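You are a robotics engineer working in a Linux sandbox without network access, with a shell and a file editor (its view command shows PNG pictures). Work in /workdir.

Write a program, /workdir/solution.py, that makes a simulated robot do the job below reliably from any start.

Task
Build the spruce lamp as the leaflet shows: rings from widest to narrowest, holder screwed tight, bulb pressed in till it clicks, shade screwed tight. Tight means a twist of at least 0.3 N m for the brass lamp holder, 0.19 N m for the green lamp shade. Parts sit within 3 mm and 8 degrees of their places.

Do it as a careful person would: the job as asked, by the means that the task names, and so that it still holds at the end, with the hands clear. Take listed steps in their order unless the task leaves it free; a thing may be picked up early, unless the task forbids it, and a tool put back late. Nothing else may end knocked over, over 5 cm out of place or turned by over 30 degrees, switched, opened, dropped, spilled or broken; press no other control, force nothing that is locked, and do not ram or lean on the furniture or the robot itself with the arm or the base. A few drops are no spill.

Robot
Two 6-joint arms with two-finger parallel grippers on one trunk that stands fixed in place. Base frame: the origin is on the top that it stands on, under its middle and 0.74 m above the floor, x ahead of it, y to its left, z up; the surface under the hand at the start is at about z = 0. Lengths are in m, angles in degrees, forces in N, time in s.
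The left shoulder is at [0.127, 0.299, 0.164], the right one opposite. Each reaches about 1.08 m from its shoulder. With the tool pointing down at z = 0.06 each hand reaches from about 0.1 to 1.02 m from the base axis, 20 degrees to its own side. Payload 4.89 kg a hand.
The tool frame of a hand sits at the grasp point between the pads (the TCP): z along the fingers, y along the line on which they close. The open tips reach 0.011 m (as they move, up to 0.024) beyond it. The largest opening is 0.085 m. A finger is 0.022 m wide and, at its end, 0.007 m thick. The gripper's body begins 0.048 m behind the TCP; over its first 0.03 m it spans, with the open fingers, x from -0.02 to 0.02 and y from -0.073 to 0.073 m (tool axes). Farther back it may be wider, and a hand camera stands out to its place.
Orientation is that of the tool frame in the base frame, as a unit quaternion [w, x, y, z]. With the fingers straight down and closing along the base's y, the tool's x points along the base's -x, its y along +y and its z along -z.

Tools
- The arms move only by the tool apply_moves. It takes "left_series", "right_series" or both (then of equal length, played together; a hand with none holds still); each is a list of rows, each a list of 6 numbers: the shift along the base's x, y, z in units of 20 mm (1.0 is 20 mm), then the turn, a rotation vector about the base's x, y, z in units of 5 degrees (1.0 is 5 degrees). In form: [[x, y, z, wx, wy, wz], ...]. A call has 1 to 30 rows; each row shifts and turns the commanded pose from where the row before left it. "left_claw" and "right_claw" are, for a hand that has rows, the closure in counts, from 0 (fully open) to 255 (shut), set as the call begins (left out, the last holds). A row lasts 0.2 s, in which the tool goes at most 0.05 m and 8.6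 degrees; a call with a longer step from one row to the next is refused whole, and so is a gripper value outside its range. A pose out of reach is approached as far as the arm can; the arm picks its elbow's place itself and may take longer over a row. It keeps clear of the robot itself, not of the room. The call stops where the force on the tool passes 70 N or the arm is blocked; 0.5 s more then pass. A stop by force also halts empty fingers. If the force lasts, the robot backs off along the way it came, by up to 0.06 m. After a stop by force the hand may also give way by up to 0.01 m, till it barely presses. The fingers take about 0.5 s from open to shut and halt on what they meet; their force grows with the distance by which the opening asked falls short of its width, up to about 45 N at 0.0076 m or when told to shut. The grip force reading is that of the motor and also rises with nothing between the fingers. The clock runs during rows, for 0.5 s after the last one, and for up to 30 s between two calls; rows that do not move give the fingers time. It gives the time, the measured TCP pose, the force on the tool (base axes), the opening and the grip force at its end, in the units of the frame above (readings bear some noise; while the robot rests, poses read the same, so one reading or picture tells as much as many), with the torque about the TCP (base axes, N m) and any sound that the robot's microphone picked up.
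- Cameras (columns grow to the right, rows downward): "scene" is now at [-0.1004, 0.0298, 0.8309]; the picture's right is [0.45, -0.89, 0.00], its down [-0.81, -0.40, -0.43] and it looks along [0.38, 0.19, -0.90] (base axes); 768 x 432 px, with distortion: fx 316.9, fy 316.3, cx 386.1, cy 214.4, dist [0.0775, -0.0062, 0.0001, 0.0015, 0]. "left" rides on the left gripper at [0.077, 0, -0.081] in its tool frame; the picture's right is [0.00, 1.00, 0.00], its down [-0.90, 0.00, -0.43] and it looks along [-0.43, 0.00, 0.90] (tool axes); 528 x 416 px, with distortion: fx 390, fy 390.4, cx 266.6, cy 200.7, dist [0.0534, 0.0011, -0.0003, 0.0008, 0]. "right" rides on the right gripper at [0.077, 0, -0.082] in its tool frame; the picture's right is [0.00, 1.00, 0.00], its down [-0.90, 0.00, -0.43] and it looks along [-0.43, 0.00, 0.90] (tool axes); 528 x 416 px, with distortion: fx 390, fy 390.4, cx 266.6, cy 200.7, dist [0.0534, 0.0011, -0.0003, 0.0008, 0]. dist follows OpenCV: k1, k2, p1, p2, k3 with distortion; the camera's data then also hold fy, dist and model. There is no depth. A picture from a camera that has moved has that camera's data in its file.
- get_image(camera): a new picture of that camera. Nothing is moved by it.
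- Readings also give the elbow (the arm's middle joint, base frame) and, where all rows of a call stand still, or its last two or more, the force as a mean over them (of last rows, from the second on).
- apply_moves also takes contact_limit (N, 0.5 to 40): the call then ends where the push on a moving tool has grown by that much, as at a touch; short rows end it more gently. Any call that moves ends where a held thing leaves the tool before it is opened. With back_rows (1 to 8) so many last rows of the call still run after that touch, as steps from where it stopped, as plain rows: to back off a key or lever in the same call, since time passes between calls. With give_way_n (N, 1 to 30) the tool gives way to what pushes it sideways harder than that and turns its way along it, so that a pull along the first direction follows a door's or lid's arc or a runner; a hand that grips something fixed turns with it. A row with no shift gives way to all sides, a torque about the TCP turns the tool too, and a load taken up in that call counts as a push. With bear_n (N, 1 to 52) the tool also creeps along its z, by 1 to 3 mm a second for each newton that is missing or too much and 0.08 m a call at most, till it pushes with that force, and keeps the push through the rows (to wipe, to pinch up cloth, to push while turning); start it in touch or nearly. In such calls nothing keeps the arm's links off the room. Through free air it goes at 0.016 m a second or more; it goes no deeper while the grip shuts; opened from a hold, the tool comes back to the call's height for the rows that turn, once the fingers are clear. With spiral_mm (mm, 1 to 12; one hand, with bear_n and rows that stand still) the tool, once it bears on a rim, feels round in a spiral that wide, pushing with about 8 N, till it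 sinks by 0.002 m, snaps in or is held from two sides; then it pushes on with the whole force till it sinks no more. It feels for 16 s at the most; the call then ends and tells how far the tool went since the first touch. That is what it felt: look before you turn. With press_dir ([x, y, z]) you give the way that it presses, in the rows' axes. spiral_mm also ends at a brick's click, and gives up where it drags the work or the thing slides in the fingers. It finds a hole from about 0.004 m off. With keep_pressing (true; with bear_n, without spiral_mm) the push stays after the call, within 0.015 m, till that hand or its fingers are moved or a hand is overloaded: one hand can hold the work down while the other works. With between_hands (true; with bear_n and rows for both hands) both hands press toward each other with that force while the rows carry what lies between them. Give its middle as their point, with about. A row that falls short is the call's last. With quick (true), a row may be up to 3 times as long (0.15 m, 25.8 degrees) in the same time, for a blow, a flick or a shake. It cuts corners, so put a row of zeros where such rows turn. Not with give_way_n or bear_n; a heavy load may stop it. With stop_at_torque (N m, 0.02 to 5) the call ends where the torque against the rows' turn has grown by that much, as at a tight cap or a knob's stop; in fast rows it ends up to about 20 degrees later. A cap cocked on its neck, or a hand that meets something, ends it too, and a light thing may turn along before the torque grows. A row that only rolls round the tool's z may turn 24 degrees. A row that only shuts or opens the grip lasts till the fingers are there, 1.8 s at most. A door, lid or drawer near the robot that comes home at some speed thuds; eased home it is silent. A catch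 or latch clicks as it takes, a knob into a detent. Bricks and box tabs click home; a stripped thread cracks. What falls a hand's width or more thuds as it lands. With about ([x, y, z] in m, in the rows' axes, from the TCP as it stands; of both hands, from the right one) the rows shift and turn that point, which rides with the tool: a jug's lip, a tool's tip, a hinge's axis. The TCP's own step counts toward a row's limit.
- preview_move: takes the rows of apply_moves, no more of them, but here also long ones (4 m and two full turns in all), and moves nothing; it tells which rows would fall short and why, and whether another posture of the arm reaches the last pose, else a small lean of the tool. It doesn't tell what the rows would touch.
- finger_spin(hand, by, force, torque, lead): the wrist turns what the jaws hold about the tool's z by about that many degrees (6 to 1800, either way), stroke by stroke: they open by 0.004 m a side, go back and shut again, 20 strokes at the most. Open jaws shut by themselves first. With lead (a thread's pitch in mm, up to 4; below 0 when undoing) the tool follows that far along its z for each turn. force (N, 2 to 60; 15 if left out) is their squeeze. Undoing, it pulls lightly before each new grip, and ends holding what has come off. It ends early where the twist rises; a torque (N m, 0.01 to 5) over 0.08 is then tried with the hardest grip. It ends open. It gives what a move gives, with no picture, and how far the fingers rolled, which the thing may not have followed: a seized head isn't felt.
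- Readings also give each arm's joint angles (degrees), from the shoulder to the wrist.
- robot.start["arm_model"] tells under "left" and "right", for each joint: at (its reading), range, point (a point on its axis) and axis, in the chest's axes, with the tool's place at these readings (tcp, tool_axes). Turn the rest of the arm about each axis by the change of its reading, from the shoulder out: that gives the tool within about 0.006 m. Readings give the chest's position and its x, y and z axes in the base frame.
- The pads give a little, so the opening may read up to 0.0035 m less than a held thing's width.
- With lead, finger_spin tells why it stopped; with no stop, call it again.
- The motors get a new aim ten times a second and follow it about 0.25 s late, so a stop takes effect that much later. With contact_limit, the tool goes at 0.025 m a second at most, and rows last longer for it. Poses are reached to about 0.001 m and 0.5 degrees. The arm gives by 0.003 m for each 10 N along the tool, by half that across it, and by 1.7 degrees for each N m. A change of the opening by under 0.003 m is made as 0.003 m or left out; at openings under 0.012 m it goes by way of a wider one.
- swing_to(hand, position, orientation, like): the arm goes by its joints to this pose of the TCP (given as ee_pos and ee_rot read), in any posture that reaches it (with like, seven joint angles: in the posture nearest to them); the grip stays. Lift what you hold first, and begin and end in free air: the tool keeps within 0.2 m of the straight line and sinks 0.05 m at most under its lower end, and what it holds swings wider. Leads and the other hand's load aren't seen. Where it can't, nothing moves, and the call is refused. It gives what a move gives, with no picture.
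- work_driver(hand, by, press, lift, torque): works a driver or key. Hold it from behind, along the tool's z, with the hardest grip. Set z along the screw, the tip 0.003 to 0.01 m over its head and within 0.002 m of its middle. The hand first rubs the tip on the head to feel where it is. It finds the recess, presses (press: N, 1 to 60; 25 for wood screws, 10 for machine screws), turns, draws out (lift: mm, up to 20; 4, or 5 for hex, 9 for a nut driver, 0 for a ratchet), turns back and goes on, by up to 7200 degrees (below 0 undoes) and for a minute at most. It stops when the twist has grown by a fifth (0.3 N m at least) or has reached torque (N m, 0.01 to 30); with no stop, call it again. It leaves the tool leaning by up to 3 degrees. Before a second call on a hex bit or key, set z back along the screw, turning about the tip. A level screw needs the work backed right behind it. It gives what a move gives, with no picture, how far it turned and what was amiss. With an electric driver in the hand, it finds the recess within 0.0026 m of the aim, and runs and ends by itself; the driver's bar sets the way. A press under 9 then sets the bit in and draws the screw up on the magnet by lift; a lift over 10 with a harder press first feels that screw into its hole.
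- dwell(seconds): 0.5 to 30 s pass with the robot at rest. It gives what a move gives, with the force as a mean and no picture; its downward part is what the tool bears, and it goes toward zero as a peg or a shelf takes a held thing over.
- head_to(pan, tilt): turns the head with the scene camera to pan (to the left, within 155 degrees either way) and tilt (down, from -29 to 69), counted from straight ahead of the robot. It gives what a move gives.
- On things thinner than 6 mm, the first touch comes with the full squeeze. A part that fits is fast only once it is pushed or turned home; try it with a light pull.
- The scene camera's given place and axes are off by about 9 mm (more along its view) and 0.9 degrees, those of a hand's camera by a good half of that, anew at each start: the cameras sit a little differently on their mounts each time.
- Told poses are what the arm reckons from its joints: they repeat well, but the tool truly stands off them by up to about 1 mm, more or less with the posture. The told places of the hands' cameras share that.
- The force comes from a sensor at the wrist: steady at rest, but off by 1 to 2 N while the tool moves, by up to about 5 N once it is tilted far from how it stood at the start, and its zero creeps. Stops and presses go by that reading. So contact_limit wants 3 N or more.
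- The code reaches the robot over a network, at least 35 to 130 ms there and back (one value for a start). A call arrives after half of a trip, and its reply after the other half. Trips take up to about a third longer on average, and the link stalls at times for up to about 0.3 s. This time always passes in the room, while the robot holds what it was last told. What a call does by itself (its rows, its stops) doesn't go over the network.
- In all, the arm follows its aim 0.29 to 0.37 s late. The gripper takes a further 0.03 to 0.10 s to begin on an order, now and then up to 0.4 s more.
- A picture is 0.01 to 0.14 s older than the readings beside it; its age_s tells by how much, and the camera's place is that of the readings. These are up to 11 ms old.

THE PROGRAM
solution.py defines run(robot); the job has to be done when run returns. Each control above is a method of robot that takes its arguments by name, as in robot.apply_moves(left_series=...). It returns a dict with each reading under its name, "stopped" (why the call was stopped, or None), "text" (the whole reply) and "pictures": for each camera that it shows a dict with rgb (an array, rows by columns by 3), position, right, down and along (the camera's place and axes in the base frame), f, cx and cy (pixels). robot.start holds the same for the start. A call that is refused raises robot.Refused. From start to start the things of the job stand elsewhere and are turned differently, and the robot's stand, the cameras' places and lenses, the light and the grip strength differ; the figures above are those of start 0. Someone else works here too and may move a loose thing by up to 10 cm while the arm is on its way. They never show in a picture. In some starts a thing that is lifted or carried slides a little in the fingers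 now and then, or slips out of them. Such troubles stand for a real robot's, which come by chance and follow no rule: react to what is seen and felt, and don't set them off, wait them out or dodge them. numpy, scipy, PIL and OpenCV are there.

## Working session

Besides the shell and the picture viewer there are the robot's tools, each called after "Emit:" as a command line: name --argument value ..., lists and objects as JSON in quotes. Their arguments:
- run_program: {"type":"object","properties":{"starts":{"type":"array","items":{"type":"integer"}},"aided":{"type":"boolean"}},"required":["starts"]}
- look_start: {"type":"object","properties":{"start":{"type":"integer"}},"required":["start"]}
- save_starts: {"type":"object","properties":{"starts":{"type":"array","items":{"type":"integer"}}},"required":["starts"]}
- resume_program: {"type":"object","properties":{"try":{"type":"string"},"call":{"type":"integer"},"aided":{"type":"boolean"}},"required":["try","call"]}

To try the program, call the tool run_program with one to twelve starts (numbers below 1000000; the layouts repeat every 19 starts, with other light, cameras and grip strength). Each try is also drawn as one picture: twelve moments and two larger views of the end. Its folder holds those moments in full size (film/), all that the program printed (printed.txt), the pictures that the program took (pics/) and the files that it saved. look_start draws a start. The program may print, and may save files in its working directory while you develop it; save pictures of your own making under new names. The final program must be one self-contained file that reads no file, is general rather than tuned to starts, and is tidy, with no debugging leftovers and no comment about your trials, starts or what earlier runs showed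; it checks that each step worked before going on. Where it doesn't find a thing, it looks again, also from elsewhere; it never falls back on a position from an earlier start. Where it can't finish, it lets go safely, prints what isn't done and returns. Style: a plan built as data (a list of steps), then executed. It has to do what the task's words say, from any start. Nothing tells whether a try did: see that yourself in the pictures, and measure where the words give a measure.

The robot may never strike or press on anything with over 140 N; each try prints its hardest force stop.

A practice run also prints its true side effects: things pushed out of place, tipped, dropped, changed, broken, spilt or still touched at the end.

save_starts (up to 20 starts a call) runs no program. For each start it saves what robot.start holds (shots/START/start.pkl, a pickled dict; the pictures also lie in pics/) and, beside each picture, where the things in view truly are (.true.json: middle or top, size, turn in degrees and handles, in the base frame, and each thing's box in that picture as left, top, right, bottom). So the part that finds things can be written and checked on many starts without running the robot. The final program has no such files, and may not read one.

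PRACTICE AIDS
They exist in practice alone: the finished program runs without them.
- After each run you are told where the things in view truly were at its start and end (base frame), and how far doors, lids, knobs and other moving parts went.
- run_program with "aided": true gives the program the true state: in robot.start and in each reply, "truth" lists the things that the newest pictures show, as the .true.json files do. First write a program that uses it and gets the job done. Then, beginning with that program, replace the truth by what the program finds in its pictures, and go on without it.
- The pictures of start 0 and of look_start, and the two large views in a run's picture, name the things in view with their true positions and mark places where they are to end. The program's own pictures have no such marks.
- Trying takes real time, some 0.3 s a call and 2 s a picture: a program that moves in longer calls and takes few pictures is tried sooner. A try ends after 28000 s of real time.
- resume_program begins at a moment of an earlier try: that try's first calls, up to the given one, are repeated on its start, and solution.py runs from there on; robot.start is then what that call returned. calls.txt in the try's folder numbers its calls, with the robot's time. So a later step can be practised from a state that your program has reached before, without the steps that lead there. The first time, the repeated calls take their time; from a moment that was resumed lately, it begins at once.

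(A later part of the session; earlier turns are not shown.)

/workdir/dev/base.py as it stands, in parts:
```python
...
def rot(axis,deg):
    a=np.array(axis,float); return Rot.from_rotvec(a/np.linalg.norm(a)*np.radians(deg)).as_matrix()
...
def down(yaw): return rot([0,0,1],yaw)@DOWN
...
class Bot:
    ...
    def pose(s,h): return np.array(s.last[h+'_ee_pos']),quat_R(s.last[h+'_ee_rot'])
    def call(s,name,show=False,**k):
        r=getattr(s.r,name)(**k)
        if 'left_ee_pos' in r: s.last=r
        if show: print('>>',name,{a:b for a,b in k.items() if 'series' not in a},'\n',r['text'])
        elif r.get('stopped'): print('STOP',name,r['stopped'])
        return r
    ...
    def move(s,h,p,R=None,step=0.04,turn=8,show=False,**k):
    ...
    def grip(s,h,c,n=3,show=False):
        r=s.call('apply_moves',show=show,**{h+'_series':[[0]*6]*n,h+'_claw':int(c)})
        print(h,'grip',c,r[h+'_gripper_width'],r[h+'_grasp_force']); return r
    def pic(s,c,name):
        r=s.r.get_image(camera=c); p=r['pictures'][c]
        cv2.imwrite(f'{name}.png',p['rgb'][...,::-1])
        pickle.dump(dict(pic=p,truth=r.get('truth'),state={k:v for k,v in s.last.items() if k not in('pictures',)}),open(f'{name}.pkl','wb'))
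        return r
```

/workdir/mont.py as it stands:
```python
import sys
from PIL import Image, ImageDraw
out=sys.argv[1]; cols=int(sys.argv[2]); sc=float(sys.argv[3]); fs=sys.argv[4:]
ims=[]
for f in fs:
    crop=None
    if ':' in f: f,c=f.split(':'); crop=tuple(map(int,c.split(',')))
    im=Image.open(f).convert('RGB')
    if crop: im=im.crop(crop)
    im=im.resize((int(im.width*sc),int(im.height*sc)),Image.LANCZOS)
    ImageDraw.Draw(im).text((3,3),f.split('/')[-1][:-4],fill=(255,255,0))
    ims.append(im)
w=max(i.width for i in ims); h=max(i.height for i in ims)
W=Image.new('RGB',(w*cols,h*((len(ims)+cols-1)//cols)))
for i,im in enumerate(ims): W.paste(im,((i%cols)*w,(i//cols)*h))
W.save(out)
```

```bash
cd /workdir/runs/003_start0; python3 ../../mont.py /workdir/m.png 3 1 l02.png l01.png l00.png l10.png l11.png l12.png; python3 -c "
from PIL import Image
Image.open('/workdir/m.png').rotate(180).save('/workdir/m.png')"
```

```text
(no output)
```

View /workdir/m.png

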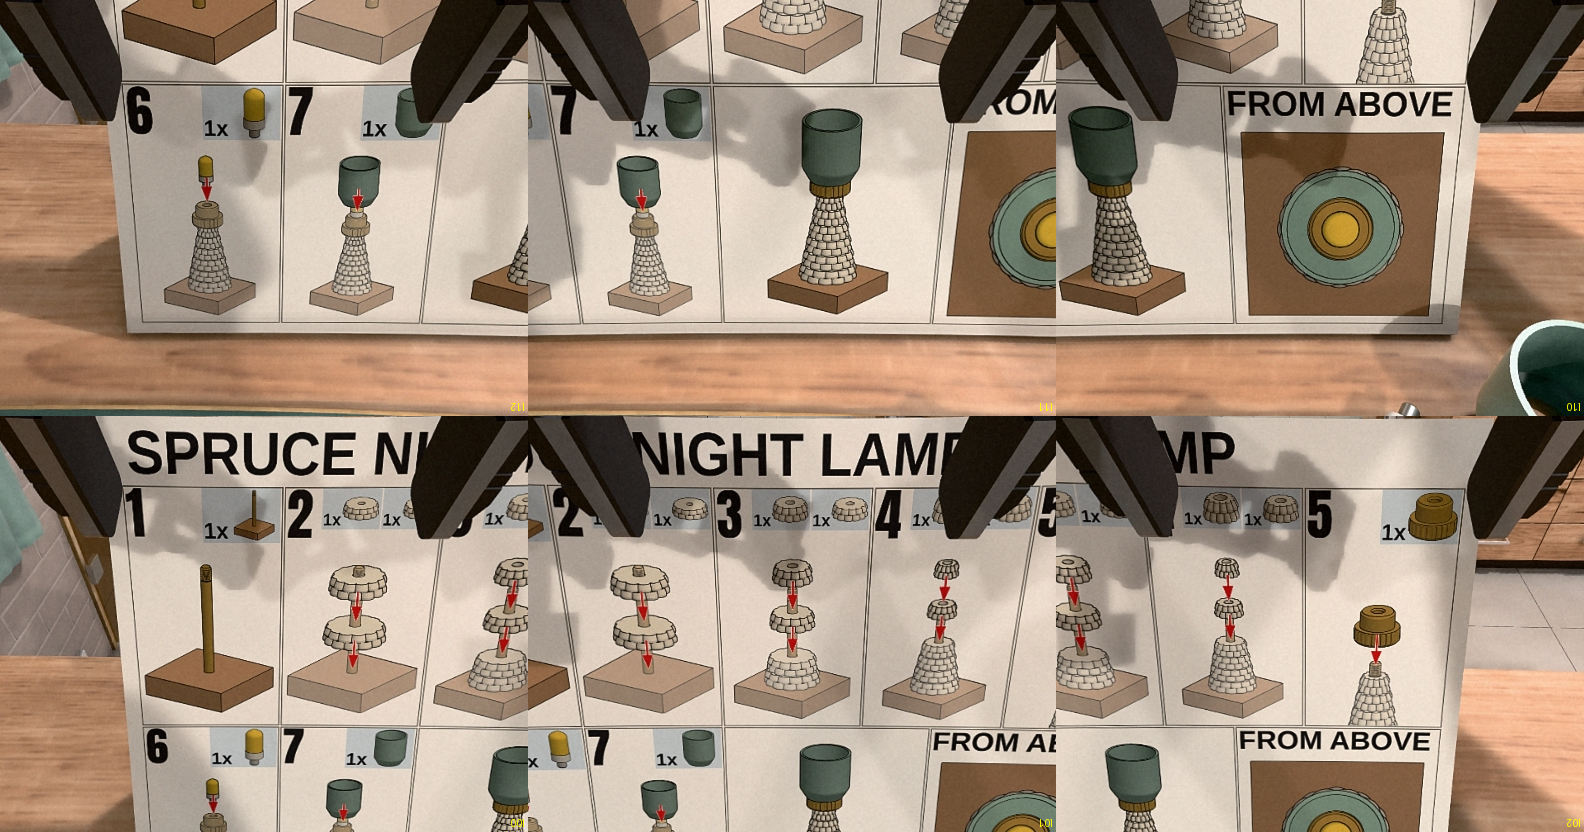

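```bash
cd /workdir; cat > dev/e3.py <<'E'
def tip(w): return 0.011+np.sqrt(0.0575**2-(0.037-(0.085-w)/2)**2)-0.044
def claw(w): return int(np.clip(255*(1-w/0.085),0,255))
def fine(b,h,p,R):
    b.move(h,p,R)
    b.move(h,p,R)
def run(robot):
    b=Bot(robot)
    T=robot.start['truth']
    h='left'
    for c in (40,80,120,160,200,255,0): b.grip(h,c,1); b.pic(h,f'claw{c}')
    F=np.array([0.348,0.306,0.144])
    rings=sorted([t for t in T if 'ring' in t['name']],key=lambda t:-t['size'][0])
    if len(rings)<6:
        rings=[dict(centre=c,size=[s]) for c,s in [([0.364,0.44,0.02],.059),([0.152,0.235,0.02],.052),([0.586,0.483,0.02],.046),([0.587,0.324,0.02],.04),([0.449,0.397,0.02],.033),([0.629,0.408,0.02],.027)]]
    for i,t in enumerate(rings):
        c=np.array(t['centre']); d=t['size'][0]
        R=down([0,-30,0,0,0,0][i])
        b.move(h,[c[0],c[1],0.22],R)
        b.grip(h,claw(min(0.085,d+0.02)),1)
        z=0.015+tip(d)
        b.move(h,[c[0],c[1],z+0.04],R); b.pic(h,f'r{i}_pre')
        fine(b,h,[c[0],c[1],z],R); b.pic(h,f'r{i}_at')
        b.grip(h,claw(d-0.006),2); b.pic(h,f'r{i}_grip')
        b.move(h,[c[0],c[1],0.22],R)
        R=down(-20)
        b.move(h,[F[0],F[1],0.22],R); b.pic(h,f'r{i}_over')
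        off=z-0.012
        fine(b,h,[F[0],F[1],0.144+off+0.005],R); b.pic(h,f'r{i}_near')
        r=b.move(h,[F[0],F[1],0.144+off-0.012],R,step=0.004,contact_limit=4,show=(i==0))
        if r['stopped']:
            r=b.call('apply_moves',show=True,left_series=[[0]*6]*2,bear_n=8,spiral_mm=4)
        p=b.pose(h)[0]
        r=b.move(h,[p[0],p[1],0.09],R,step=0.005,contact_limit=6)
        b.pic(h,f'r{i}_in')
        r=b.grip(h,claw(min(0.085,d+0.02)),2); print([l for l in r['text'].split('\n') if 'sound' in l or 'hear' in l])
        b.pic(h,f'r{i}_rel')
        b.move(h,[F[0],F[1],0.22],R)
        r=b.pic(h,f'r{i}_done'); print([(t['name'],t['centre'],t['tilt']) for t in r['truth']])
E
cat dev/base.py dev/e3.py > solution.py
```

```text
(no output)
```

Emit:
run_program --starts '[14]' --aided true

```text
start 14: the program ran to its end; ended at 146 s after 146 calls; force stops 0; side effects: none; picture: runs/004_start14/film.png
truly, at the start (base frame, m): porcelain scale ring middle [0.364, 0.44, 0.02], turned -105.0 degrees; porcelain scale ring middle [0.152, 0.235, 0.02], turned -34.0 degrees; porcelain scale ring middle [0.586, 0.483, 0.02], turned -132.0 degrees; porcelain scale ring middle [0.587, 0.324, 0.02], turned -136.0 degrees; porcelain scale ring middle [0.449, 0.397, 0.02], turned -86.0 degrees; porcelain scale ring middle [0.629, 0.408, 0.02], turned 55.0 degrees; brass lamp holder middle [0.534, 0.272, 0.026], turned 83.0 degrees; yellow push-in bulb middle [0.466, 0.176, 0.009], turned 149.0 degrees; green lamp shade middle [0.349, 0.152, 0.042], turned 11.0 degrees; lamp foot middle [0.348, 0.306, 0.078], turned -139.0 degrees; lamp leaflet middle [0.501, 0.004, 0.133], turned -140.0 degrees; lamp work board middle [0.368, 0.283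, 0.01], turned -139.0 degrees
truly, at the end (base frame, m): porcelain scale ring middle [0.348, 0.306, 0.042], turned -124.0 degrees; porcelain scale ring middle [0.152, 0.235, 0.02], turned -34.0 degrees; porcelain scale ring middle [0.348, 0.306, 0.058], turned -157.0 degrees; porcelain scale ring middle [0.348, 0.306, 0.074], turned -155.0 degrees; porcelain scale ring middle [0.348, 0.306, 0.09], turned -98.0 degrees; porcelain scale ring middle [0.348, 0.306, 0.106], turned 35.0 degrees; brass lamp holder middle [0.534, 0.272, 0.026], turned 83.0 degrees; yellow push-in bulb middle [0.466, 0.176, 0.009], turned 149.0 degrees; green lamp shade middle [0.349, 0.152, 0.042], turned 11.0 degrees; lamp foot middle [0.348, 0.306, 0.078], turned -139.0 degrees; lamp work board middle [0.368, 0.283, 0.01], turned -139.0 degrees; lamp leaflet middle [0.501, 0.004, 0.133], turned -140.0 degrees
rcelain scale ring', [0.629, 0.408, 0.02], 0), ('brass lamp holder', [0.534, 0.272, 0.026], 0), ('yellow push-in bulb', [0.466, 0.176, 0.009], 90), ('green lamp shade', [0.349, 0.152, 0.042], 0), ('lamp foot', [0.348, 0.306, 0.078], 0), ('lamp work board', [0.368, 0.283, 0.01], 0), ('lamp leaflet', [0.501, 0.004, 0.133], 0)]
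left -> [0.6296 0.4083 0.22  ] err [0.6 0.3 0. ] 0.3 [-12.4, 10.9, 0.0, 96.8, 107.6, 90.1, -12.2] F [-0.4, -0.1, 0.0]
left grip 114 0.0476 0.0
left -> [0.6289 0.4081 0.079 ] err [-0.1  0.1  0.1] 0.5 [-12.4, 20.1, 0.0, 108.0, 127.7, 90.1, -12.7] F [-0.1, 0.1, 0.3]
left -> [0.6288 0.4072 0.0393] err [-0.2 -0.8  0.4] 0.3 [-12.3, 23.7, 0.0, 110.1, 133.6, 90.1, -12.1] F [-0.1, 0.3, 0.1]
left -> [0.6291 0.4079 0.0384] err [ 0.1 -0.1 -0.5] 0.5 [-12.4, 23.7, 0.0, 110.6, 134.8, 90.0, -12.2] F [-0.4, 0.0, 0.5]
left grip 192 0.0265 24.9
left -> [0.6286 0.4081 0.2202] err [-0.4  0.1  0.2] 0.5 [-12.5, 10.8, 0.0, 96.8, 107.4, 89.8, -12.8] F [-0.2, 0.1, -0.9]
left -> [0.3489 0.3053 0.2204] err [ 0.9 -0.7  0.4] 0.3 [-4.0, -28.8, 0.0, 129.7, 100.9, 89.9, -23.7] F [0.1, 0.3, -0.2]
left -> [0.3481 0.3062 0.1767] err [0.1 0.2 0.8] 0.3 [-4.2, -27.1, 0.0, 135.5, 108.6, 89.9, -24.4] F [-0.2, -0.2, -0.1]
left -> [0.3481 0.3061 0.1755] err [ 0.1  0.1 -0.4] 0.4 [-3.9, -26.6, 0.0, 135.4, 108.5, 90.2, -24.1] F [0.0, 0.2, 0.2]
left -> [0.3481 0.3061 0.1584] err [ 0.1  0.1 -0.5] 0.3 [-4.1, -25.8, 0.0, 137.7, 112.0, 89.9, -23.9] F [0.1, 0.2, 0.1]
STOP apply_moves stopped in row 9 (left hand): the force on the tool changed by as much as was asked; the commanded pose now lies on the row's line, as far along as the tool got
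left -> [0.348  0.3064 0.1239] err [-0.1  0.3 33.9] 0.3 [-4.2, -22.7, 0.0, 141.7, 119.1, 89.9, -23.9] F [0.2, -0.4, 0.6]
left grip 114 0.0476 0.0
[]
left -> [0.3477 0.3062 0.2203] err [-0.3  0.2  0.3] 0.3 [-4.1, -29.1, 0.0, 129.9, 100.9, 89.9, -24.4] F [0.2, 0.0, -0.1]
[('porcelain scale ring', [0.348, 0.306, 0.042], 0), ('porcelain scale ring', [0.152, 0.235, 0.02], 0), ('porcelain scale ring', [0.348, 0.306, 0.058], 0), ('porcelain scale ring', [0.348, 0.306, 0.074], 0), ('porcelain scale ring', [0.348, 0.306, 0.09], 0), ('porcelain scale ring', [0.348, 0.306, 0.106], 0), ('brass lamp holder', [0.534, 0.272, 0.026], 0), ('yellow push-in bulb', [0.466, 0.176, 0.009], 90), ('green lamp shade', [0.349, 0.152, 0.042], 0), ('lamp foot', [0.348, 0.306, 0.078], 0), ('lamp work board', [0.368, 0.283, 0.01], 0), ('lamp leaflet', [0.501, 0.004, 0.133], 0)]
```

```bash
cd /workdir/runs/004_start14; grep -v "^\[(" printed.txt | grep -v "^right\|^chest\|^head\|^left_" | cut -c1-220 | head -75
```

```text
left grip 40 0.0725 0.1
left grip 80 0.0585 0.0
left grip 120 0.0452 0.0
left grip 160 0.0312 0.0
left grip 200 0.0183 0.1
left grip 255 0.0 37.3
left grip 0 0.085 0.2
left -> [0.3641 0.4404 0.2204] err [0.1 0.4 0.4] 0.1 [-29.8, -29.9, 0.0, 130.2, 100.4, 90.1, -29.8] F [-0.4, 0.4, 0.3]
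left grip 18 0.0792 0.1
left -> [0.3639 0.4394 0.0738] err [-0.1 -0.6 -0.5] 0.1 [-29.7, -17.0, 0.0, 147.5, 130.4, 90.0, -29.8] F [-0.2, 0.5, 0.4]
left -> [0.3639 0.4406 0.0342] err [-0.1  0.6 -0.1] 0.3 [-29.9, -9.5, 0.0, 151.1, 141.6, 90.0, -29.5] F [-0.8, 0.1, 0.4]
left -> [0.3643 0.4393 0.0342] err [ 0.3 -0.7 -0.1] 0.2 [-29.6, -9.5, 0.0, 151.1, 141.6, 90.0, -29.7] F [-0.4, 0.5, 0.2]
left grip 96 0.0569 19.3
left -> [0.3636 0.4401 0.2209] err [-0.4  0.1  0.9] 0.2 [-29.9, -30.1, 0.0, 130.2, 100.2, 90.0, -30.0] F [-0.4, 0.6, -1.3]
left -> [0.3476 0.3068 0.2196] err [-0.4  0.8 -0.4] 0.4 [-4.4, -29.0, 0.0, 129.9, 100.6, 89.8, -24.1] F [-0.1, 0.5, -1.0]
left -> [0.3482 0.3059 0.1712] err [ 0.2 -0.1 -0.1] 0.4 [-3.8, -26.4, 0.0, 136.0, 109.5, 90.2, -24.1] F [-0.5, -0.1, -0.8]
left -> [0.348  0.3059 0.1709] err [ 0.  -0.1 -0.4] 0.5 [-4.1, -26.7, 0.0, 136.3, 109.8, 89.9, -23.8] F [-0.8, -0.6, -0.3]
>> apply_moves {'contact_limit': 4} 
 clock: 24.9
left joints allow a turn about the tool's z of: [150.0, -200.0]
left -> [0.348  0.3065 0.1551] err [0.  0.5 0.8] 0.4 [-4.2, -25.3, 0.0, 137.9, 112.3, 89.8, -24.5] F [-0.4, -0.5, -0.3]
STOP apply_moves stopped in row 14 (left hand): the force on the tool changed by as much as was asked; the commanded pose now lies on the row's line, as far along as the tool got
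left -> [0.3489 0.306  0.0956] err [ 0.9 -0.5  5.6] 0.3 [-4.2, -19.0, 0.0, 144.5, 125.3, 89.8, -24.4] F [-0.2, -0.2, 0.3]
left grip 18 0.0796 0.0
[]
left -> [0.3471 0.306  0.2201] err [-0.9  0.   0.1] 0.4 [-3.9, -29.0, 0.0, 129.9, 100.9, 90.2, -23.6] F [-0.4, 0.0, -0.5]
left -> [0.152  0.2358 0.2194] err [ 0.   0.8 -0.6] 0.4 [22.8, -52.2, 0.0, 136.9, 85.1, 90.0, -7.5] F [0.4, 0.5, -0.7]
left grip 39 0.0725 0.1
left -> [0.1526 0.2349 0.1311] err [ 0.6 -0.1 55.4] 0.1 [23.1, -50.9, 0.0, 149.5, 98.6, 90.0, -7.1] F [0.1, 0.3, 0.3]
left -> [0.1525 0.2349 0.1311] err [ 0.5 -0.1 95.4] 0.1 [23.1, -51.0, 0.0, 149.6, 98.6, 89.9, -7.1] F [0.0, 0.4, 0.3]
left -> [0.1525 0.2349 0.1311] err [ 0.5 -0.1 95.4] 0.2 [23.1, -50.9, 0.0, 149.6, 98.6, 89.9, -7.1] F [-0.2, 0.3, 0.4]
left grip 117 0.0464 0.1
left -> [0.1519 0.235  0.22  ] err [-0.1  0.   0. ] 0.2 [23.1, -51.8, 0.0, 136.7, 85.0, 89.9, -7.1] F [-0.3, -0.5, -0.3]
left -> [0.348  0.3061 0.2195] err [ 0.   0.1 -0.5] 0.4 [-3.8, -28.7, 0.0, 129.7, 100.8, 90.3, -23.6] F [-0.7, 0.0, 0.0]
left -> [0.3476 0.3052 0.173 ] err [-0.4 -0.8  0.3] 0.4 [-3.8, -26.9, 0.0, 136.0, 109.4, 90.0, -23.7] F [-0.1, 0.1, 0.3]
left -> [0.3485 0.3061 0.1723] err [ 0.5  0.1 -0.4] 0.4 [-4.1, -26.4, 0.0, 135.7, 109.0, 89.9, -23.9] F [-0.1, -0.3, 0.4]
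left -> [0.3478 0.3062 0.1565] err [-0.2  0.2  0.8] 0.4 [-4.4, -25.7, 0.0, 137.9, 112.2, 89.6, -24.6] F [-0.3, -0.1, 0.2]
STOP apply_moves stopped in row 14 (left hand): the force on the tool changed by as much as was asked; the commanded pose now lies on the row's line, as far along as the tool got
left -> [0.3482 0.3064 0.0959] err [0.4 0.2 5.9] 0.4 [-4.1, -19.3, 0.0, 144.9, 125.8, 90.0, -24.4] F [0.1, 0.2, 1.2]
left grip 39 0.0725 0.1
[]
left -> [0.3468 0.3059 0.22  ] err [-1.2 -0.1  0. ] 0.3 [-3.9, -29.1, 0.0, 129.9, 100.8, 90.2, -23.7] F [-0.3, -0.2, -0.3]
left -> [0.5865 0.4833 0.219 ] err [ 0.5  0.3 -1. ] 0.6 [-21.6, 5.9, 0.0, 102.6, 108.0, 89.8, -21.6] F [-0.6, -0.3, -0.3]
left grip 56 0.0663 0.0
left -> [0.5856 0.4829 0.0774] err [-0.4 -0.1  0.6] 0.4 [-21.6, 15.5, 0.0, 114.9, 130.4, 89.7, -21.7] F [-0.1, -0.1, 0.1]
left -> [0.5866 0.4829 0.036 ] err [ 0.6 -0.1 -0.8] 0.4 [-21.4, 20.0, 0.0, 116.7, 136.4, 90.1, -21.5] F [-0.7, -0.4, 0.4]
left -> [0.5865 0.4828 0.0374] err [ 0.5 -0.2  0.6] 0.8 [-21.5, 19.6, 0.0, 117.2, 137.3, 90.0, -21.0] F [-0.2, -0.2, 0.2]
left grip 135 0.0449 19.5
left -> [0.5848 0.4829 0.2207] err [-1.2 -0.1  0.7] 0.3 [-21.6, 5.4, 0.0, 103.0, 108.2, 89.9, -21.6] F [-0.3, 0.1, -0.7]
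left -> [0.3483 0.3072 0.2188] err [ 0.3  1.2 -1.2] 0.3 [-4.2, -29.0, 0.0, 130.1, 101.2, 90.1, -24.1] F [0.1, -0.2, -0.6]
left -> [0.3481 0.3056 0.1738] err [ 0.1 -0.4  0. ] 0.5 [-4.2, -26.7, 0.0, 135.7, 108.8, 89.8, -24.6] F [-0.4, -0.4, -0.1]
left -> [0.348  0.3056 0.1737] err [ 0.  -0.4 -0.1] 0.2 [-3.8, -26.8, 0.0, 135.8, 109.2, 90.2, -23.7] F [-0.6, -0.1, 0.0]
left -> [0.3478 0.3057 0.1574] err [-0.2 -0.3  0.6] 0.2 [-3.8, -25.6, 0.0, 137.8, 112.3, 90.2, -23.7] F [-0.1, 0.1, -0.2]
STOP apply_moves stopped in row 14 (left hand): the force on the tool changed by as much as was asked; the commanded pose now lies on the row's line, as far along as the tool got
left -> [0.3487 0.3061 0.0956] err [0.9 0.4 5.6] 0.5 [-4.0, -18.9, 0.0, 144.4, 125.1, 90.0, -23.9] F [-0.8, -0.2, 1.1]
left grip 56 0.0667 0.0
[]
left -> [0.3475 0.3059 0.2204] err [-0.5 -0.1  0.4] 0.1 [-4.0, -29.0, 0.0, 129.8, 100.8, 90.0, -24.0] F [0.0, 0.1, -0.8]
left -> [0.5876 0.3237 0.2196] err [ 0.6 -0.3 -0.4] 0.0 [-4.1, 6.4, 0.0, 102.1, 108.5, 90.0, -4.1] F [-0.3, -0.1, -0.4]
left grip 75 0.0601 0.0
left -> [0.5875 0.3248 0.077 ] err [ 0.5  0.8 -0.6] 0.2 [-4.2, 16.3, 0.0, 113.9, 130.2, 90.1, -4.2] F [-0.2, -0.2, 0.1]
left -> [0.5866 0.324  0.0377] err [-0.4  0.   0.1] 0.4 [-4.3, 20.2, 0.0, 115.9, 135.9, 89.7, -4.4] F [0.1, -0.1, 0.0]
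left -> [0.5872 0.3234 0.0377] err [ 0.2 -0.6  0.1] 0.2 [-4.1, 20.3, 0.0, 116.0, 136.4, 90.1, -4.1] F [0.0, -0.2, -0.3]
left grip 153 0.0382 18.2
left -> [0.5864 0.3242 0.22  ] err [-0.6  0.2  0. ] 0.2 [-4.1, 6.2, 0.0, 102.3, 108.6, 90.1, -4.2] F [0.1, -0.4, -1.1]
left -> [0.3491 0.3061 0.2192] err [ 1.1  0.1 -0.8] 0.3 [-4.2, -28.7, 0.0, 129.8, 100.9, 89.8, -24.2] F [0.0, 0.1, -0.5]
left -> [0.3471 0.3061 0.1757] err [-0.9  0.1  1.1] 0.3 [-3.9, -27.1, 0.0, 135.7, 108.8, 90.2, -23.9] F [-0.3, 0.3, -0.2]
left -> [0.3487 0.3065 0.174 ] err [ 0.7  0.5 -0.6] 0.3 [-4.3, -26.7, 0.0, 135.7, 108.8, 89.8, -24.3] F [0.0, 0.0, -0.5]
left -> [0.3478 0.3055 0.1576] err [-0.2 -0.5 -0. ] 0.2 [-3.8, -25.6, 0.0, 137.8, 112.3, 90.2, -23.8] F [-0.6, 0.0, -0.7]
STOP apply_moves stopped in row 14 (left hand): the force on the tool changed by as much as was asked; the commanded pose now lies on the row's line, as far along as the tool got
left -> [0.3484 0.3058 0.0958] err [0.6 0.3 5.8] 0.2 [-3.8, -19.1, 0.0, 144.7, 125.7, 90.2, -23.8] F [-0.3, 0.0, 0.8]
left grip 75 0.0608 0.1
[]
left -> [0.3471 0.3056 0.2206] err [-0.9 -0.4  0.6] 0.6 [-3.9, -28.9, 0.0, 129.6, 100.5, 90.1, -23.4] F [0.0, 0.1, -0.4]
left -> [0.4502 0.3983 0.2196] err [ 1.2  1.3 -0.4] 0.4 [-17.0, -14.7, 0.0, 121.5, 106.6, 89.8, -17.2] F [-0.2, -0.2, -0.1]
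```

```bash
cd /workdir/runs/004_start14; python3 ../../mont.py /workdir/m.png 3 1 r0_pre.png r0_grip.png r0_over.png r0_near.png r0_done.png r1_grip.png r5_grip.png r5_near.png claw255.png
```

```text
(no output)
```

View /workdir/m.png

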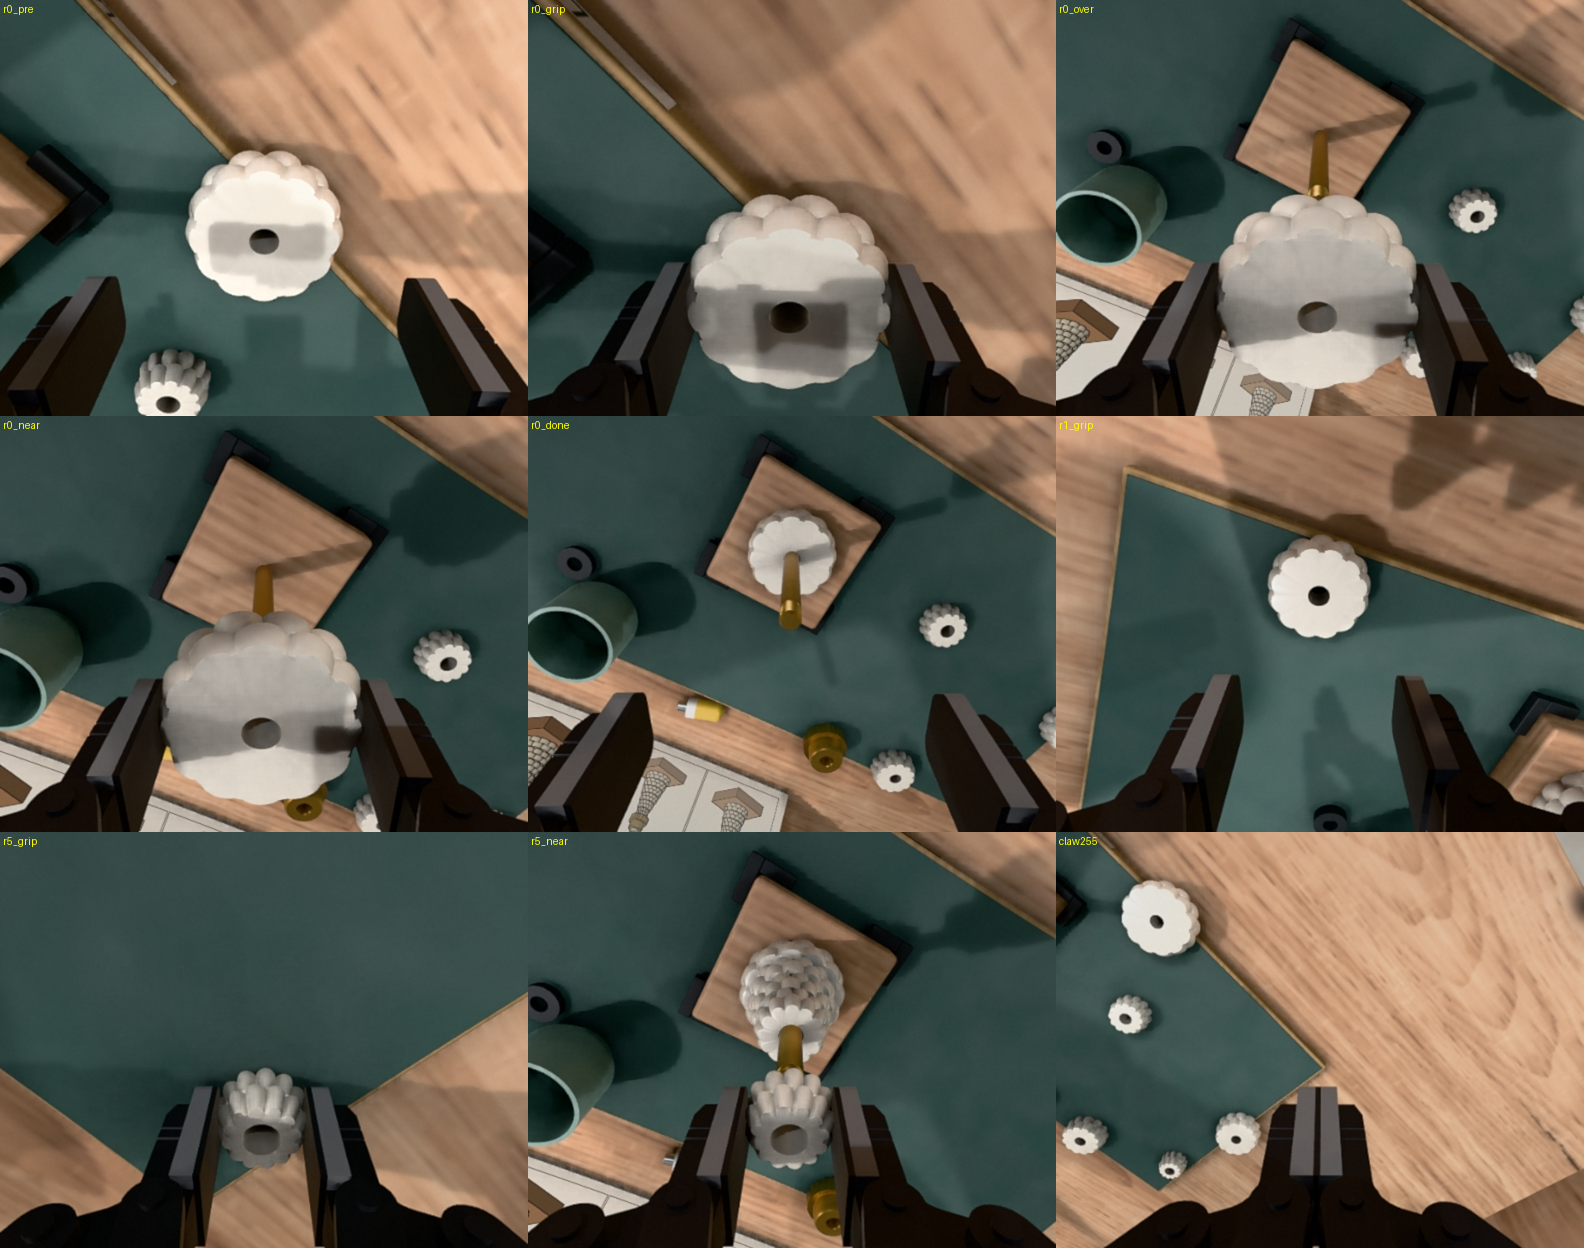

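```bash
cd /workdir; cat >> dev/base.py <<'E'
def tip(w): return 0.011+np.sqrt(0.0575**2-(0.037-(0.085-w)/2)**2)-0.044
def claw(w): return int(np.clip(255*(1-w/0.085),0,255))
def brief(r):
    return ' | '.join(l for l in r['text'].split('\n') if not l.startswith(('right_','chest','head','left_elbow','left joints','left_joint','right joints')))
def truth(b,name,cam='left'):
    r=b.r.get_image(camera=cam)
    out=[(t['name'],t['centre'],t['yaw'],t['tilt']) for t in r['truth'] if name in t['name']]
    print('TRUTH',out); return out
E
cat > dev/e4.py <<'E'
def run(robot):
    b=Bot(robot)
    h='left'
    F=np.array([0.348,0.306,0.144])
    rings=[dict(centre=c,size=[s]) for c,s in [([0.364,0.44,0.02],.059),([0.152,0.235,0.02],.052),([0.586,0.483,0.02],.046),([0.587,0.324,0.02],.04),([0.449,0.397,0.02],.033),([0.629,0.408,0.02],.027)]]
    for i,t in enumerate(rings):
        c=np.array(t['centre']); d=t['size'][0]
        R=down([0,-30,0,0,0,0][i]); z=0.015+tip(d)
        b.move(h,[c[0],c[1],0.22],R,left_claw=claw(min(0.085,d+0.02)))
        if i==1:
            for yaw in (-30,-60,-90,-120,-150,0,30,60,90,120):
                rows=b.rows(h,[c[0],c[1],0.22],down(yaw),turn=180)+[[0,0,(z-0.22)/0.02/8,0,0,0]]*8
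                t=robot.preview_move(left_series=rows); print(yaw,t['text'],list(t.keys()))
                if 'short' not in t['text']: R=down(yaw)
            b.move(h,[c[0],c[1],0.22],R)
        b.move(h,[c[0],c[1],z],R)
        b.grip(h,claw(d-0.008),1)
        b.move(h,[c[0],c[1],0.2],R)
        R=down(-20)
        b.move(h,[F[0],F[1],0.2],R)
        off=z-0.012
        b.move(h,[F[0],F[1],0.144+off+0.005],R)
        r=b.move(h,[F[0],F[1],max(0.1,0.034+0.016*i+off+0.001)],R,step=0.005,contact_limit=6)
        r=b.grip(h,claw(min(0.085,d+0.02)),1)
        b.move(h,[F[0],F[1],0.2],R)
    truth(b,'ring')
    b.pic(h,'stack')
    c=np.array([0.534,0.272]); R=down(-40); z=0.0145+tip(0.04)
    b.move(h,[c[0],c[1],0.22],R,left_claw=claw(0.06))
    b.move(h,[c[0],c[1],z+0.04],R); b.pic(h,'h_pre')
    b.move(h,[c[0],c[1],z],R); b.grip(h,255,1); b.pic(h,'h_grip')
    b.move(h,[c[0],c[1],0.22],R)
    b.move(h,[F[0],F[1],0.22],R)
    off=z-0.012
    b.move(h,[F[0],F[1],0.144+off+0.004],R); b.pic(h,'h_near')
    b.move('right',[0.6,-0.2,0.4]); 
    b.move('right',[0.3,-0.05,0.35],down(90))
    R2=rot([1,0,0],50)@down(90)
    b.move('right',[0.30,0.13,0.2],R2); b.pic('right','h_side')
    truth(b,'holder')
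E
cat dev/base.py dev/e4.py > solution.py
```

```text
(no output)
```

Emit:
run_program --starts '[14]' --aided true

```text
start 14: the program ran to its end; ended at 112 s after 82 calls; force stops 0; side effects: lp holder is still touched; picture: runs/005_start14/film.png
truly, at the start (base frame, m): porcelain scale ring middle [0.364, 0.44, 0.02], turned -105.0 degrees; porcelain scale ring middle [0.152, 0.235, 0.02], turned -34.0 degrees; porcelain scale ring middle [0.586, 0.483, 0.02], turned -132.0 degrees; porcelain scale ring middle [0.587, 0.324, 0.02], turned -136.0 degrees; porcelain scale ring middle [0.449, 0.397, 0.02], turned -86.0 degrees; porcelain scale ring middle [0.629, 0.408, 0.02], turned 55.0 degrees; brass lamp holder middle [0.534, 0.272, 0.026], turned 83.0 degrees; yellow push-in bulb middle [0.466, 0.176, 0.009], turned 149.0 degrees; green lamp shade middle [0.349, 0.152, 0.042], turned 11.0 degrees; lamp foot middle [0.348, 0.306, 0.078], turned -139.0 degrees; lamp leaflet middle [0.501, 0.004, 0.133], turned -140.0 degrees; lamp work board middle [0.368, 0.283, 0.01], turned -139.0 degrees
truly, at the end (base frame, m): porcelain scale ring middle [0.348, 0.305, 0.042], turned -124.0 degrees; porcelain scale ring middle [0.152, 0.235, 0.02], turned -34.0 degrees; porcelain scale ring middle [0.585, 0.482, 0.02], turned -134.0 degrees; porcelain scale ring middle [0.348, 0.305, 0.058], turned -153.0 degrees; porcelain scale ring middle [0.348, 0.306, 0.074], turned -103.0 degrees; porcelain scale ring middle [0.348, 0.306, 0.09], turned 34.0 degrees; brass lamp holder middle [0.348, 0.307, 0.162], turned 84.0 degrees; yellow push-in bulb middle [0.466, 0.176, 0.009], turned 149.0 degrees; green lamp shade middle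 [0.349, 0.152, 0.042], turned 11.0 degrees; lamp foot middle [0.348, 0.306, 0.078], turned -139.0 degrees; lamp work board middle [0.368, 0.283, 0.01], turned -139.0 degrees; lamp leaflet middle [0.501, 0.004, 0.133], turned -140.0 degrees
.2 [-4.0, -28.3, 0.0, 132.6, 104.5, 90.0, -23.9] F [-0.1, 0.0, -0.6]
left -> [0.6295 0.4075 0.2201] err [ 0.5 -0.5  0.1] 0.4 [-12.4, 10.9, 0.0, 96.7, 107.5, 89.9, -12.8] F [-0.4, -0.7, -0.4]
left -> [0.6282 0.4083 0.0389] err [-0.8  0.3 -0. ] 0.3 [-12.4, 23.6, 0.0, 110.4, 134.3, 90.2, -12.2] F [-0.3, 0.3, 0.0]
left grip 198 0.0265 30.2
left -> [0.6286 0.408  0.2002] err [-0.4  0.   0.2] 0.4 [-12.3, 11.8, 0.0, 98.7, 110.3, 90.2, -12.2] F [-0.4, -0.4, -0.1]
left -> [0.3492 0.3061 0.2005] err [1.2 0.1 0.5] 0.3 [-4.2, -28.1, 0.0, 132.4, 104.3, 89.8, -24.2] F [0.2, -0.1, -0.1]
left -> [0.3483 0.3058 0.1758] err [ 0.3 -0.2 -0.1] 0.3 [-4.2, -27.0, 0.0, 135.6, 108.7, 89.8, -24.2] F [0.1, -0.2, 0.3]
left -> [0.3478 0.306  0.1425] err [-0.2  0.   0.6] 0.3 [-3.9, -24.2, 0.0, 139.3, 114.8, 90.1, -23.9] F [-0.6, -0.1, -0.1]
left grip 114 0.0476 0.2
left -> [0.3474 0.3058 0.1994] err [-0.6 -0.2 -0.6] 0.2 [-3.9, -28.3, 0.0, 132.6, 104.4, 90.1, -23.9] F [-0.3, 0.1, -0.4]
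TRUTH [('porcelain scale ring', [0.348, 0.305, 0.042], -124.0, 0), ('porcelain scale ring', [0.152, 0.235, 0.02], -34.0, 0), ('porcelain scale ring', [0.585, 0.482, 0.02], -134.0, 0), ('porcelain scale ring', [0.348, 0.305, 0.058], -153.0, 0), ('porcelain scale ring', [0.348, 0.306, 0.074], -103.0, 0), ('porcelain scale ring', [0.348, 0.306, 0.09], 34.0, 0)]
left -> [0.5338 0.2725 0.2204] err [-0.2  0.5  0.4] 0.3 [1.7, 1.0, 0.0, 107.8, 108.8, 90.1, -38.1] F [-0.8, -0.4, -0.4]
left -> [0.5333 0.272  0.0772] err [-0.7  0.   0.1] 0.3 [1.7, 11.6, 0.0, 120.1, 131.5, 90.1, -38.1] F [0.1, -0.1, 0.2]
left -> [0.5342 0.2717 0.0374] err [ 0.2 -0.3  0.3] 0.4 [1.7, 16.0, 0.0, 122.4, 138.8, 89.8, -38.7] F [-0.1, -0.3, -0.1]
left grip 255 0.0402 49.6
left -> [0.5347 0.2722 0.2198] err [ 0.7  0.2 -0.2] 0.3 [1.7, 1.0, 0.0, 108.0, 109.1, 90.1, -38.1] F [0.1, 0.0, -0.8]
left -> [0.3478 0.306  0.2193] err [-0.2  0.  -0.7] 0.3 [-3.9, -29.0, 0.0, 129.9, 101.1, 90.1, -44.2] F [-0.1, -0.5, -0.9]
left -> [0.3486 0.3059 0.1733] err [ 0.6 -0.1  0.2] 0.4 [-4.1, -26.5, 0.0, 135.6, 108.9, 89.9, -43.9] F [-0.2, 0.0, -0.5]
right -> [ 0.5996 -0.1997  0.4004] err [-0.4  0.3  0.4] 0.2 [9.0, 10.9, 0.0, 70.2, 81.1, 90.1, 9.0] F [0.4, -0.4, -0.2]
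right -> [ 0.3002 -0.0497  0.3497] err [ 0.2  0.3 -0.3] 0.1 [39.4, -9.6, 0.0, 98.3, 88.6, 90.0, -50.7] F [0.5, -0.4, 0.1]
right -> [0.3002 0.13   0.2008] err [0.2 0.  0.8] 0.4 [38.8, 9.2, 0.0, 127.7, 173.7, 53.6, -38.8] F [0.7, 0.8, 2.1]
TRUTH [('brass lamp holder', [0.348, 0.307, 0.162], 84.0, 1)]
```

```bash
cd /workdir/runs/005_start14; grep -v "^left ->" printed.txt | cut -c1-300; tail -3 calls.txt;  python3 ../../mont.py /workdir/m.png 3 1 stack.png h_pre.png h_grip.png h_near.png h_side.png
```

```text
left grip 102 0.0569 29.4
STOP apply_moves stopped in row 5 (left hand): the force on the tool changed by as much as was asked; the commanded pose now lies on the row's line, as far along as the tool got
left grip 18 0.0792 0.0
-30 left hand would fall short: row 6, 7, 8, 9 (row 6: the arm would meet the robot's body; short by 0.023 m and 0.0 degrees; no clear posture reaches the last pose from here; it does with the tool turned by [7.0, 13.0, 0.0] degrees about the base axes) ['stopped', 'text', 'left hand would fall shor
-60 left hand would fall short: row 8, 9 (row 8: the arm would meet the robot's body; short by 0.007 m and 0.0 degrees; no clear posture reaches the last pose from here; it does with the tool turned by [4.0, 14.0, 0.0] degrees about the base axes) ['stopped', 'text', 'left hand would fall short', 't
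-90 left hand would fall short: row 8, 9 (row 8: the arm would meet the robot's body; short by 0.009 m and 0.0 degrees; no clear posture reaches the last pose from here; it does with the tool turned by [0.0, 15.0, 0.0] degrees about the base axes) ['stopped', 'text', 'left hand would fall short', 't
-120 left hand would fall short: row 5, 6, 7, 8, 9 (row 5: the arm would meet the robot's body; short by 0.007 m and 0.0 degrees; no clear posture reaches the last pose from here; it does with the tool turned by [7.0, 13.0, 0.0] degrees about the base axes) ['stopped', 'text', 'left hand would fall 
-150 left hand would fall short: row 8, 9 (row 8: the arm would meet the robot's body; short by 0.009 m and 0.0 degrees; no clear posture reaches the last pose from here; it does with the tool turned by [13.0, 8.0, 0.0] degrees about the base axes) ['stopped', 'text', 'left hand would fall short', '
0 left hand would fall short: row 6, 7, 8, 9 (row 6: the arm would meet the robot's body; short by 0.016 m and 0.0 degrees; no clear posture reaches the last pose from here; it does with the tool turned by [11.0, 11.0, 0.0] degrees about the base axes) ['stopped', 'text', 'left hand would fall short
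30 left hand would fall short: row 8, 9 (row 8: the arm would meet the robot's body; short by 0.007 m and 0.0 degrees; no clear posture reaches the last pose from here; it does with the tool turned by [4.0, 14.0, 0.0] degrees about the base axes) ['stopped', 'text', 'left hand would fall short', 'tr
60 left hand would fall short: row 5, 6, 7, 8, 9 (row 5: the arm would meet the robot's body; short by 0.013 m and 0.0 degrees; no clear posture reaches the last pose from here; it does with the tool turned by [7.0, 13.0, 0.0] degrees about the base axes) ['stopped', 'text', 'left hand would fall sh
90 left hand would fall short: row 8, 9 (row 8: the arm would meet the robot's body; short by 0.009 m and 0.0 degrees; no clear posture reaches the last pose from here; it does with the tool turned by [0.0, -15.0, 0.0] degrees about the base axes) ['stopped', 'text', 'left hand would fall short', 't
120 left hand would fall short: row 8, 9 (row 8: the arm would meet the robot's body; short by 0.009 m and 0.0 degrees; no clear posture reaches the last pose from here; it does with the tool turned by [-4.0, -14.0, 0.0] degrees about the base axes) ['stopped', 'text', 'left hand would fall short', 
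left grip 123 0.0445 0.1
left grip 39 0.0725 0.1
left grip 141 0.0449 29.4
STOP apply_moves stopped in row 5 (left hand): the held thing left the tool; the commanded pose is now the measured one
left grip 56 0.0663 0.0
left grip 159 0.0382 28.9
left grip 75 0.0605 0.1
left grip 179 0.0331 29.9
left grip 96 0.053 0.0
left grip 198 0.0265 30.2
left grip 114 0.0476 0.2
TRUTH [('porcelain scale ring', [0.348, 0.305, 0.042], -124.0, 0), ('porcelain scale ring', [0.152, 0.235, 0.02], -34.0, 0), ('porcelain scale ring', [0.585, 0.482, 0.02], -134.0, 0), ('porcelain scale ring', [0.348, 0.305, 0.058], -153.0, 0), ('porcelain scale ring', [0.348, 0.306, 0.074], -103.0, 
left grip 255 0.0402 49.6
right -> [ 0.5996 -0.1997  0.4004] err [-0.4  0.3  0.4] 0.2 [9.0, 10.9, 0.0, 70.2, 81.1, 90.1, 9.0] F [0.4, -0.4, -0.2]
right -> [ 0.3002 -0.0497  0.3497] err [ 0.2  0.3 -0.3] 0.1 [39.4, -9.6, 0.0, 98.3, 88.6, 90.0, -50.7] F [0.5, -0.4, 0.1]
right -> [0.3002 0.13   0.2008] err [0.2 0.  0.8] 0.4 [38.8, 9.2, 0.0, 127.7, 173.7, 53.6, -38.8] F [0.7, 0.8, 2.1]
TRUTH [('brass lamp holder', [0.348, 0.307, 0.162], 84.0, 1)]
80 111.8 s apply_moves
81 111.9 s get_image
82 112.2 s get_image
```

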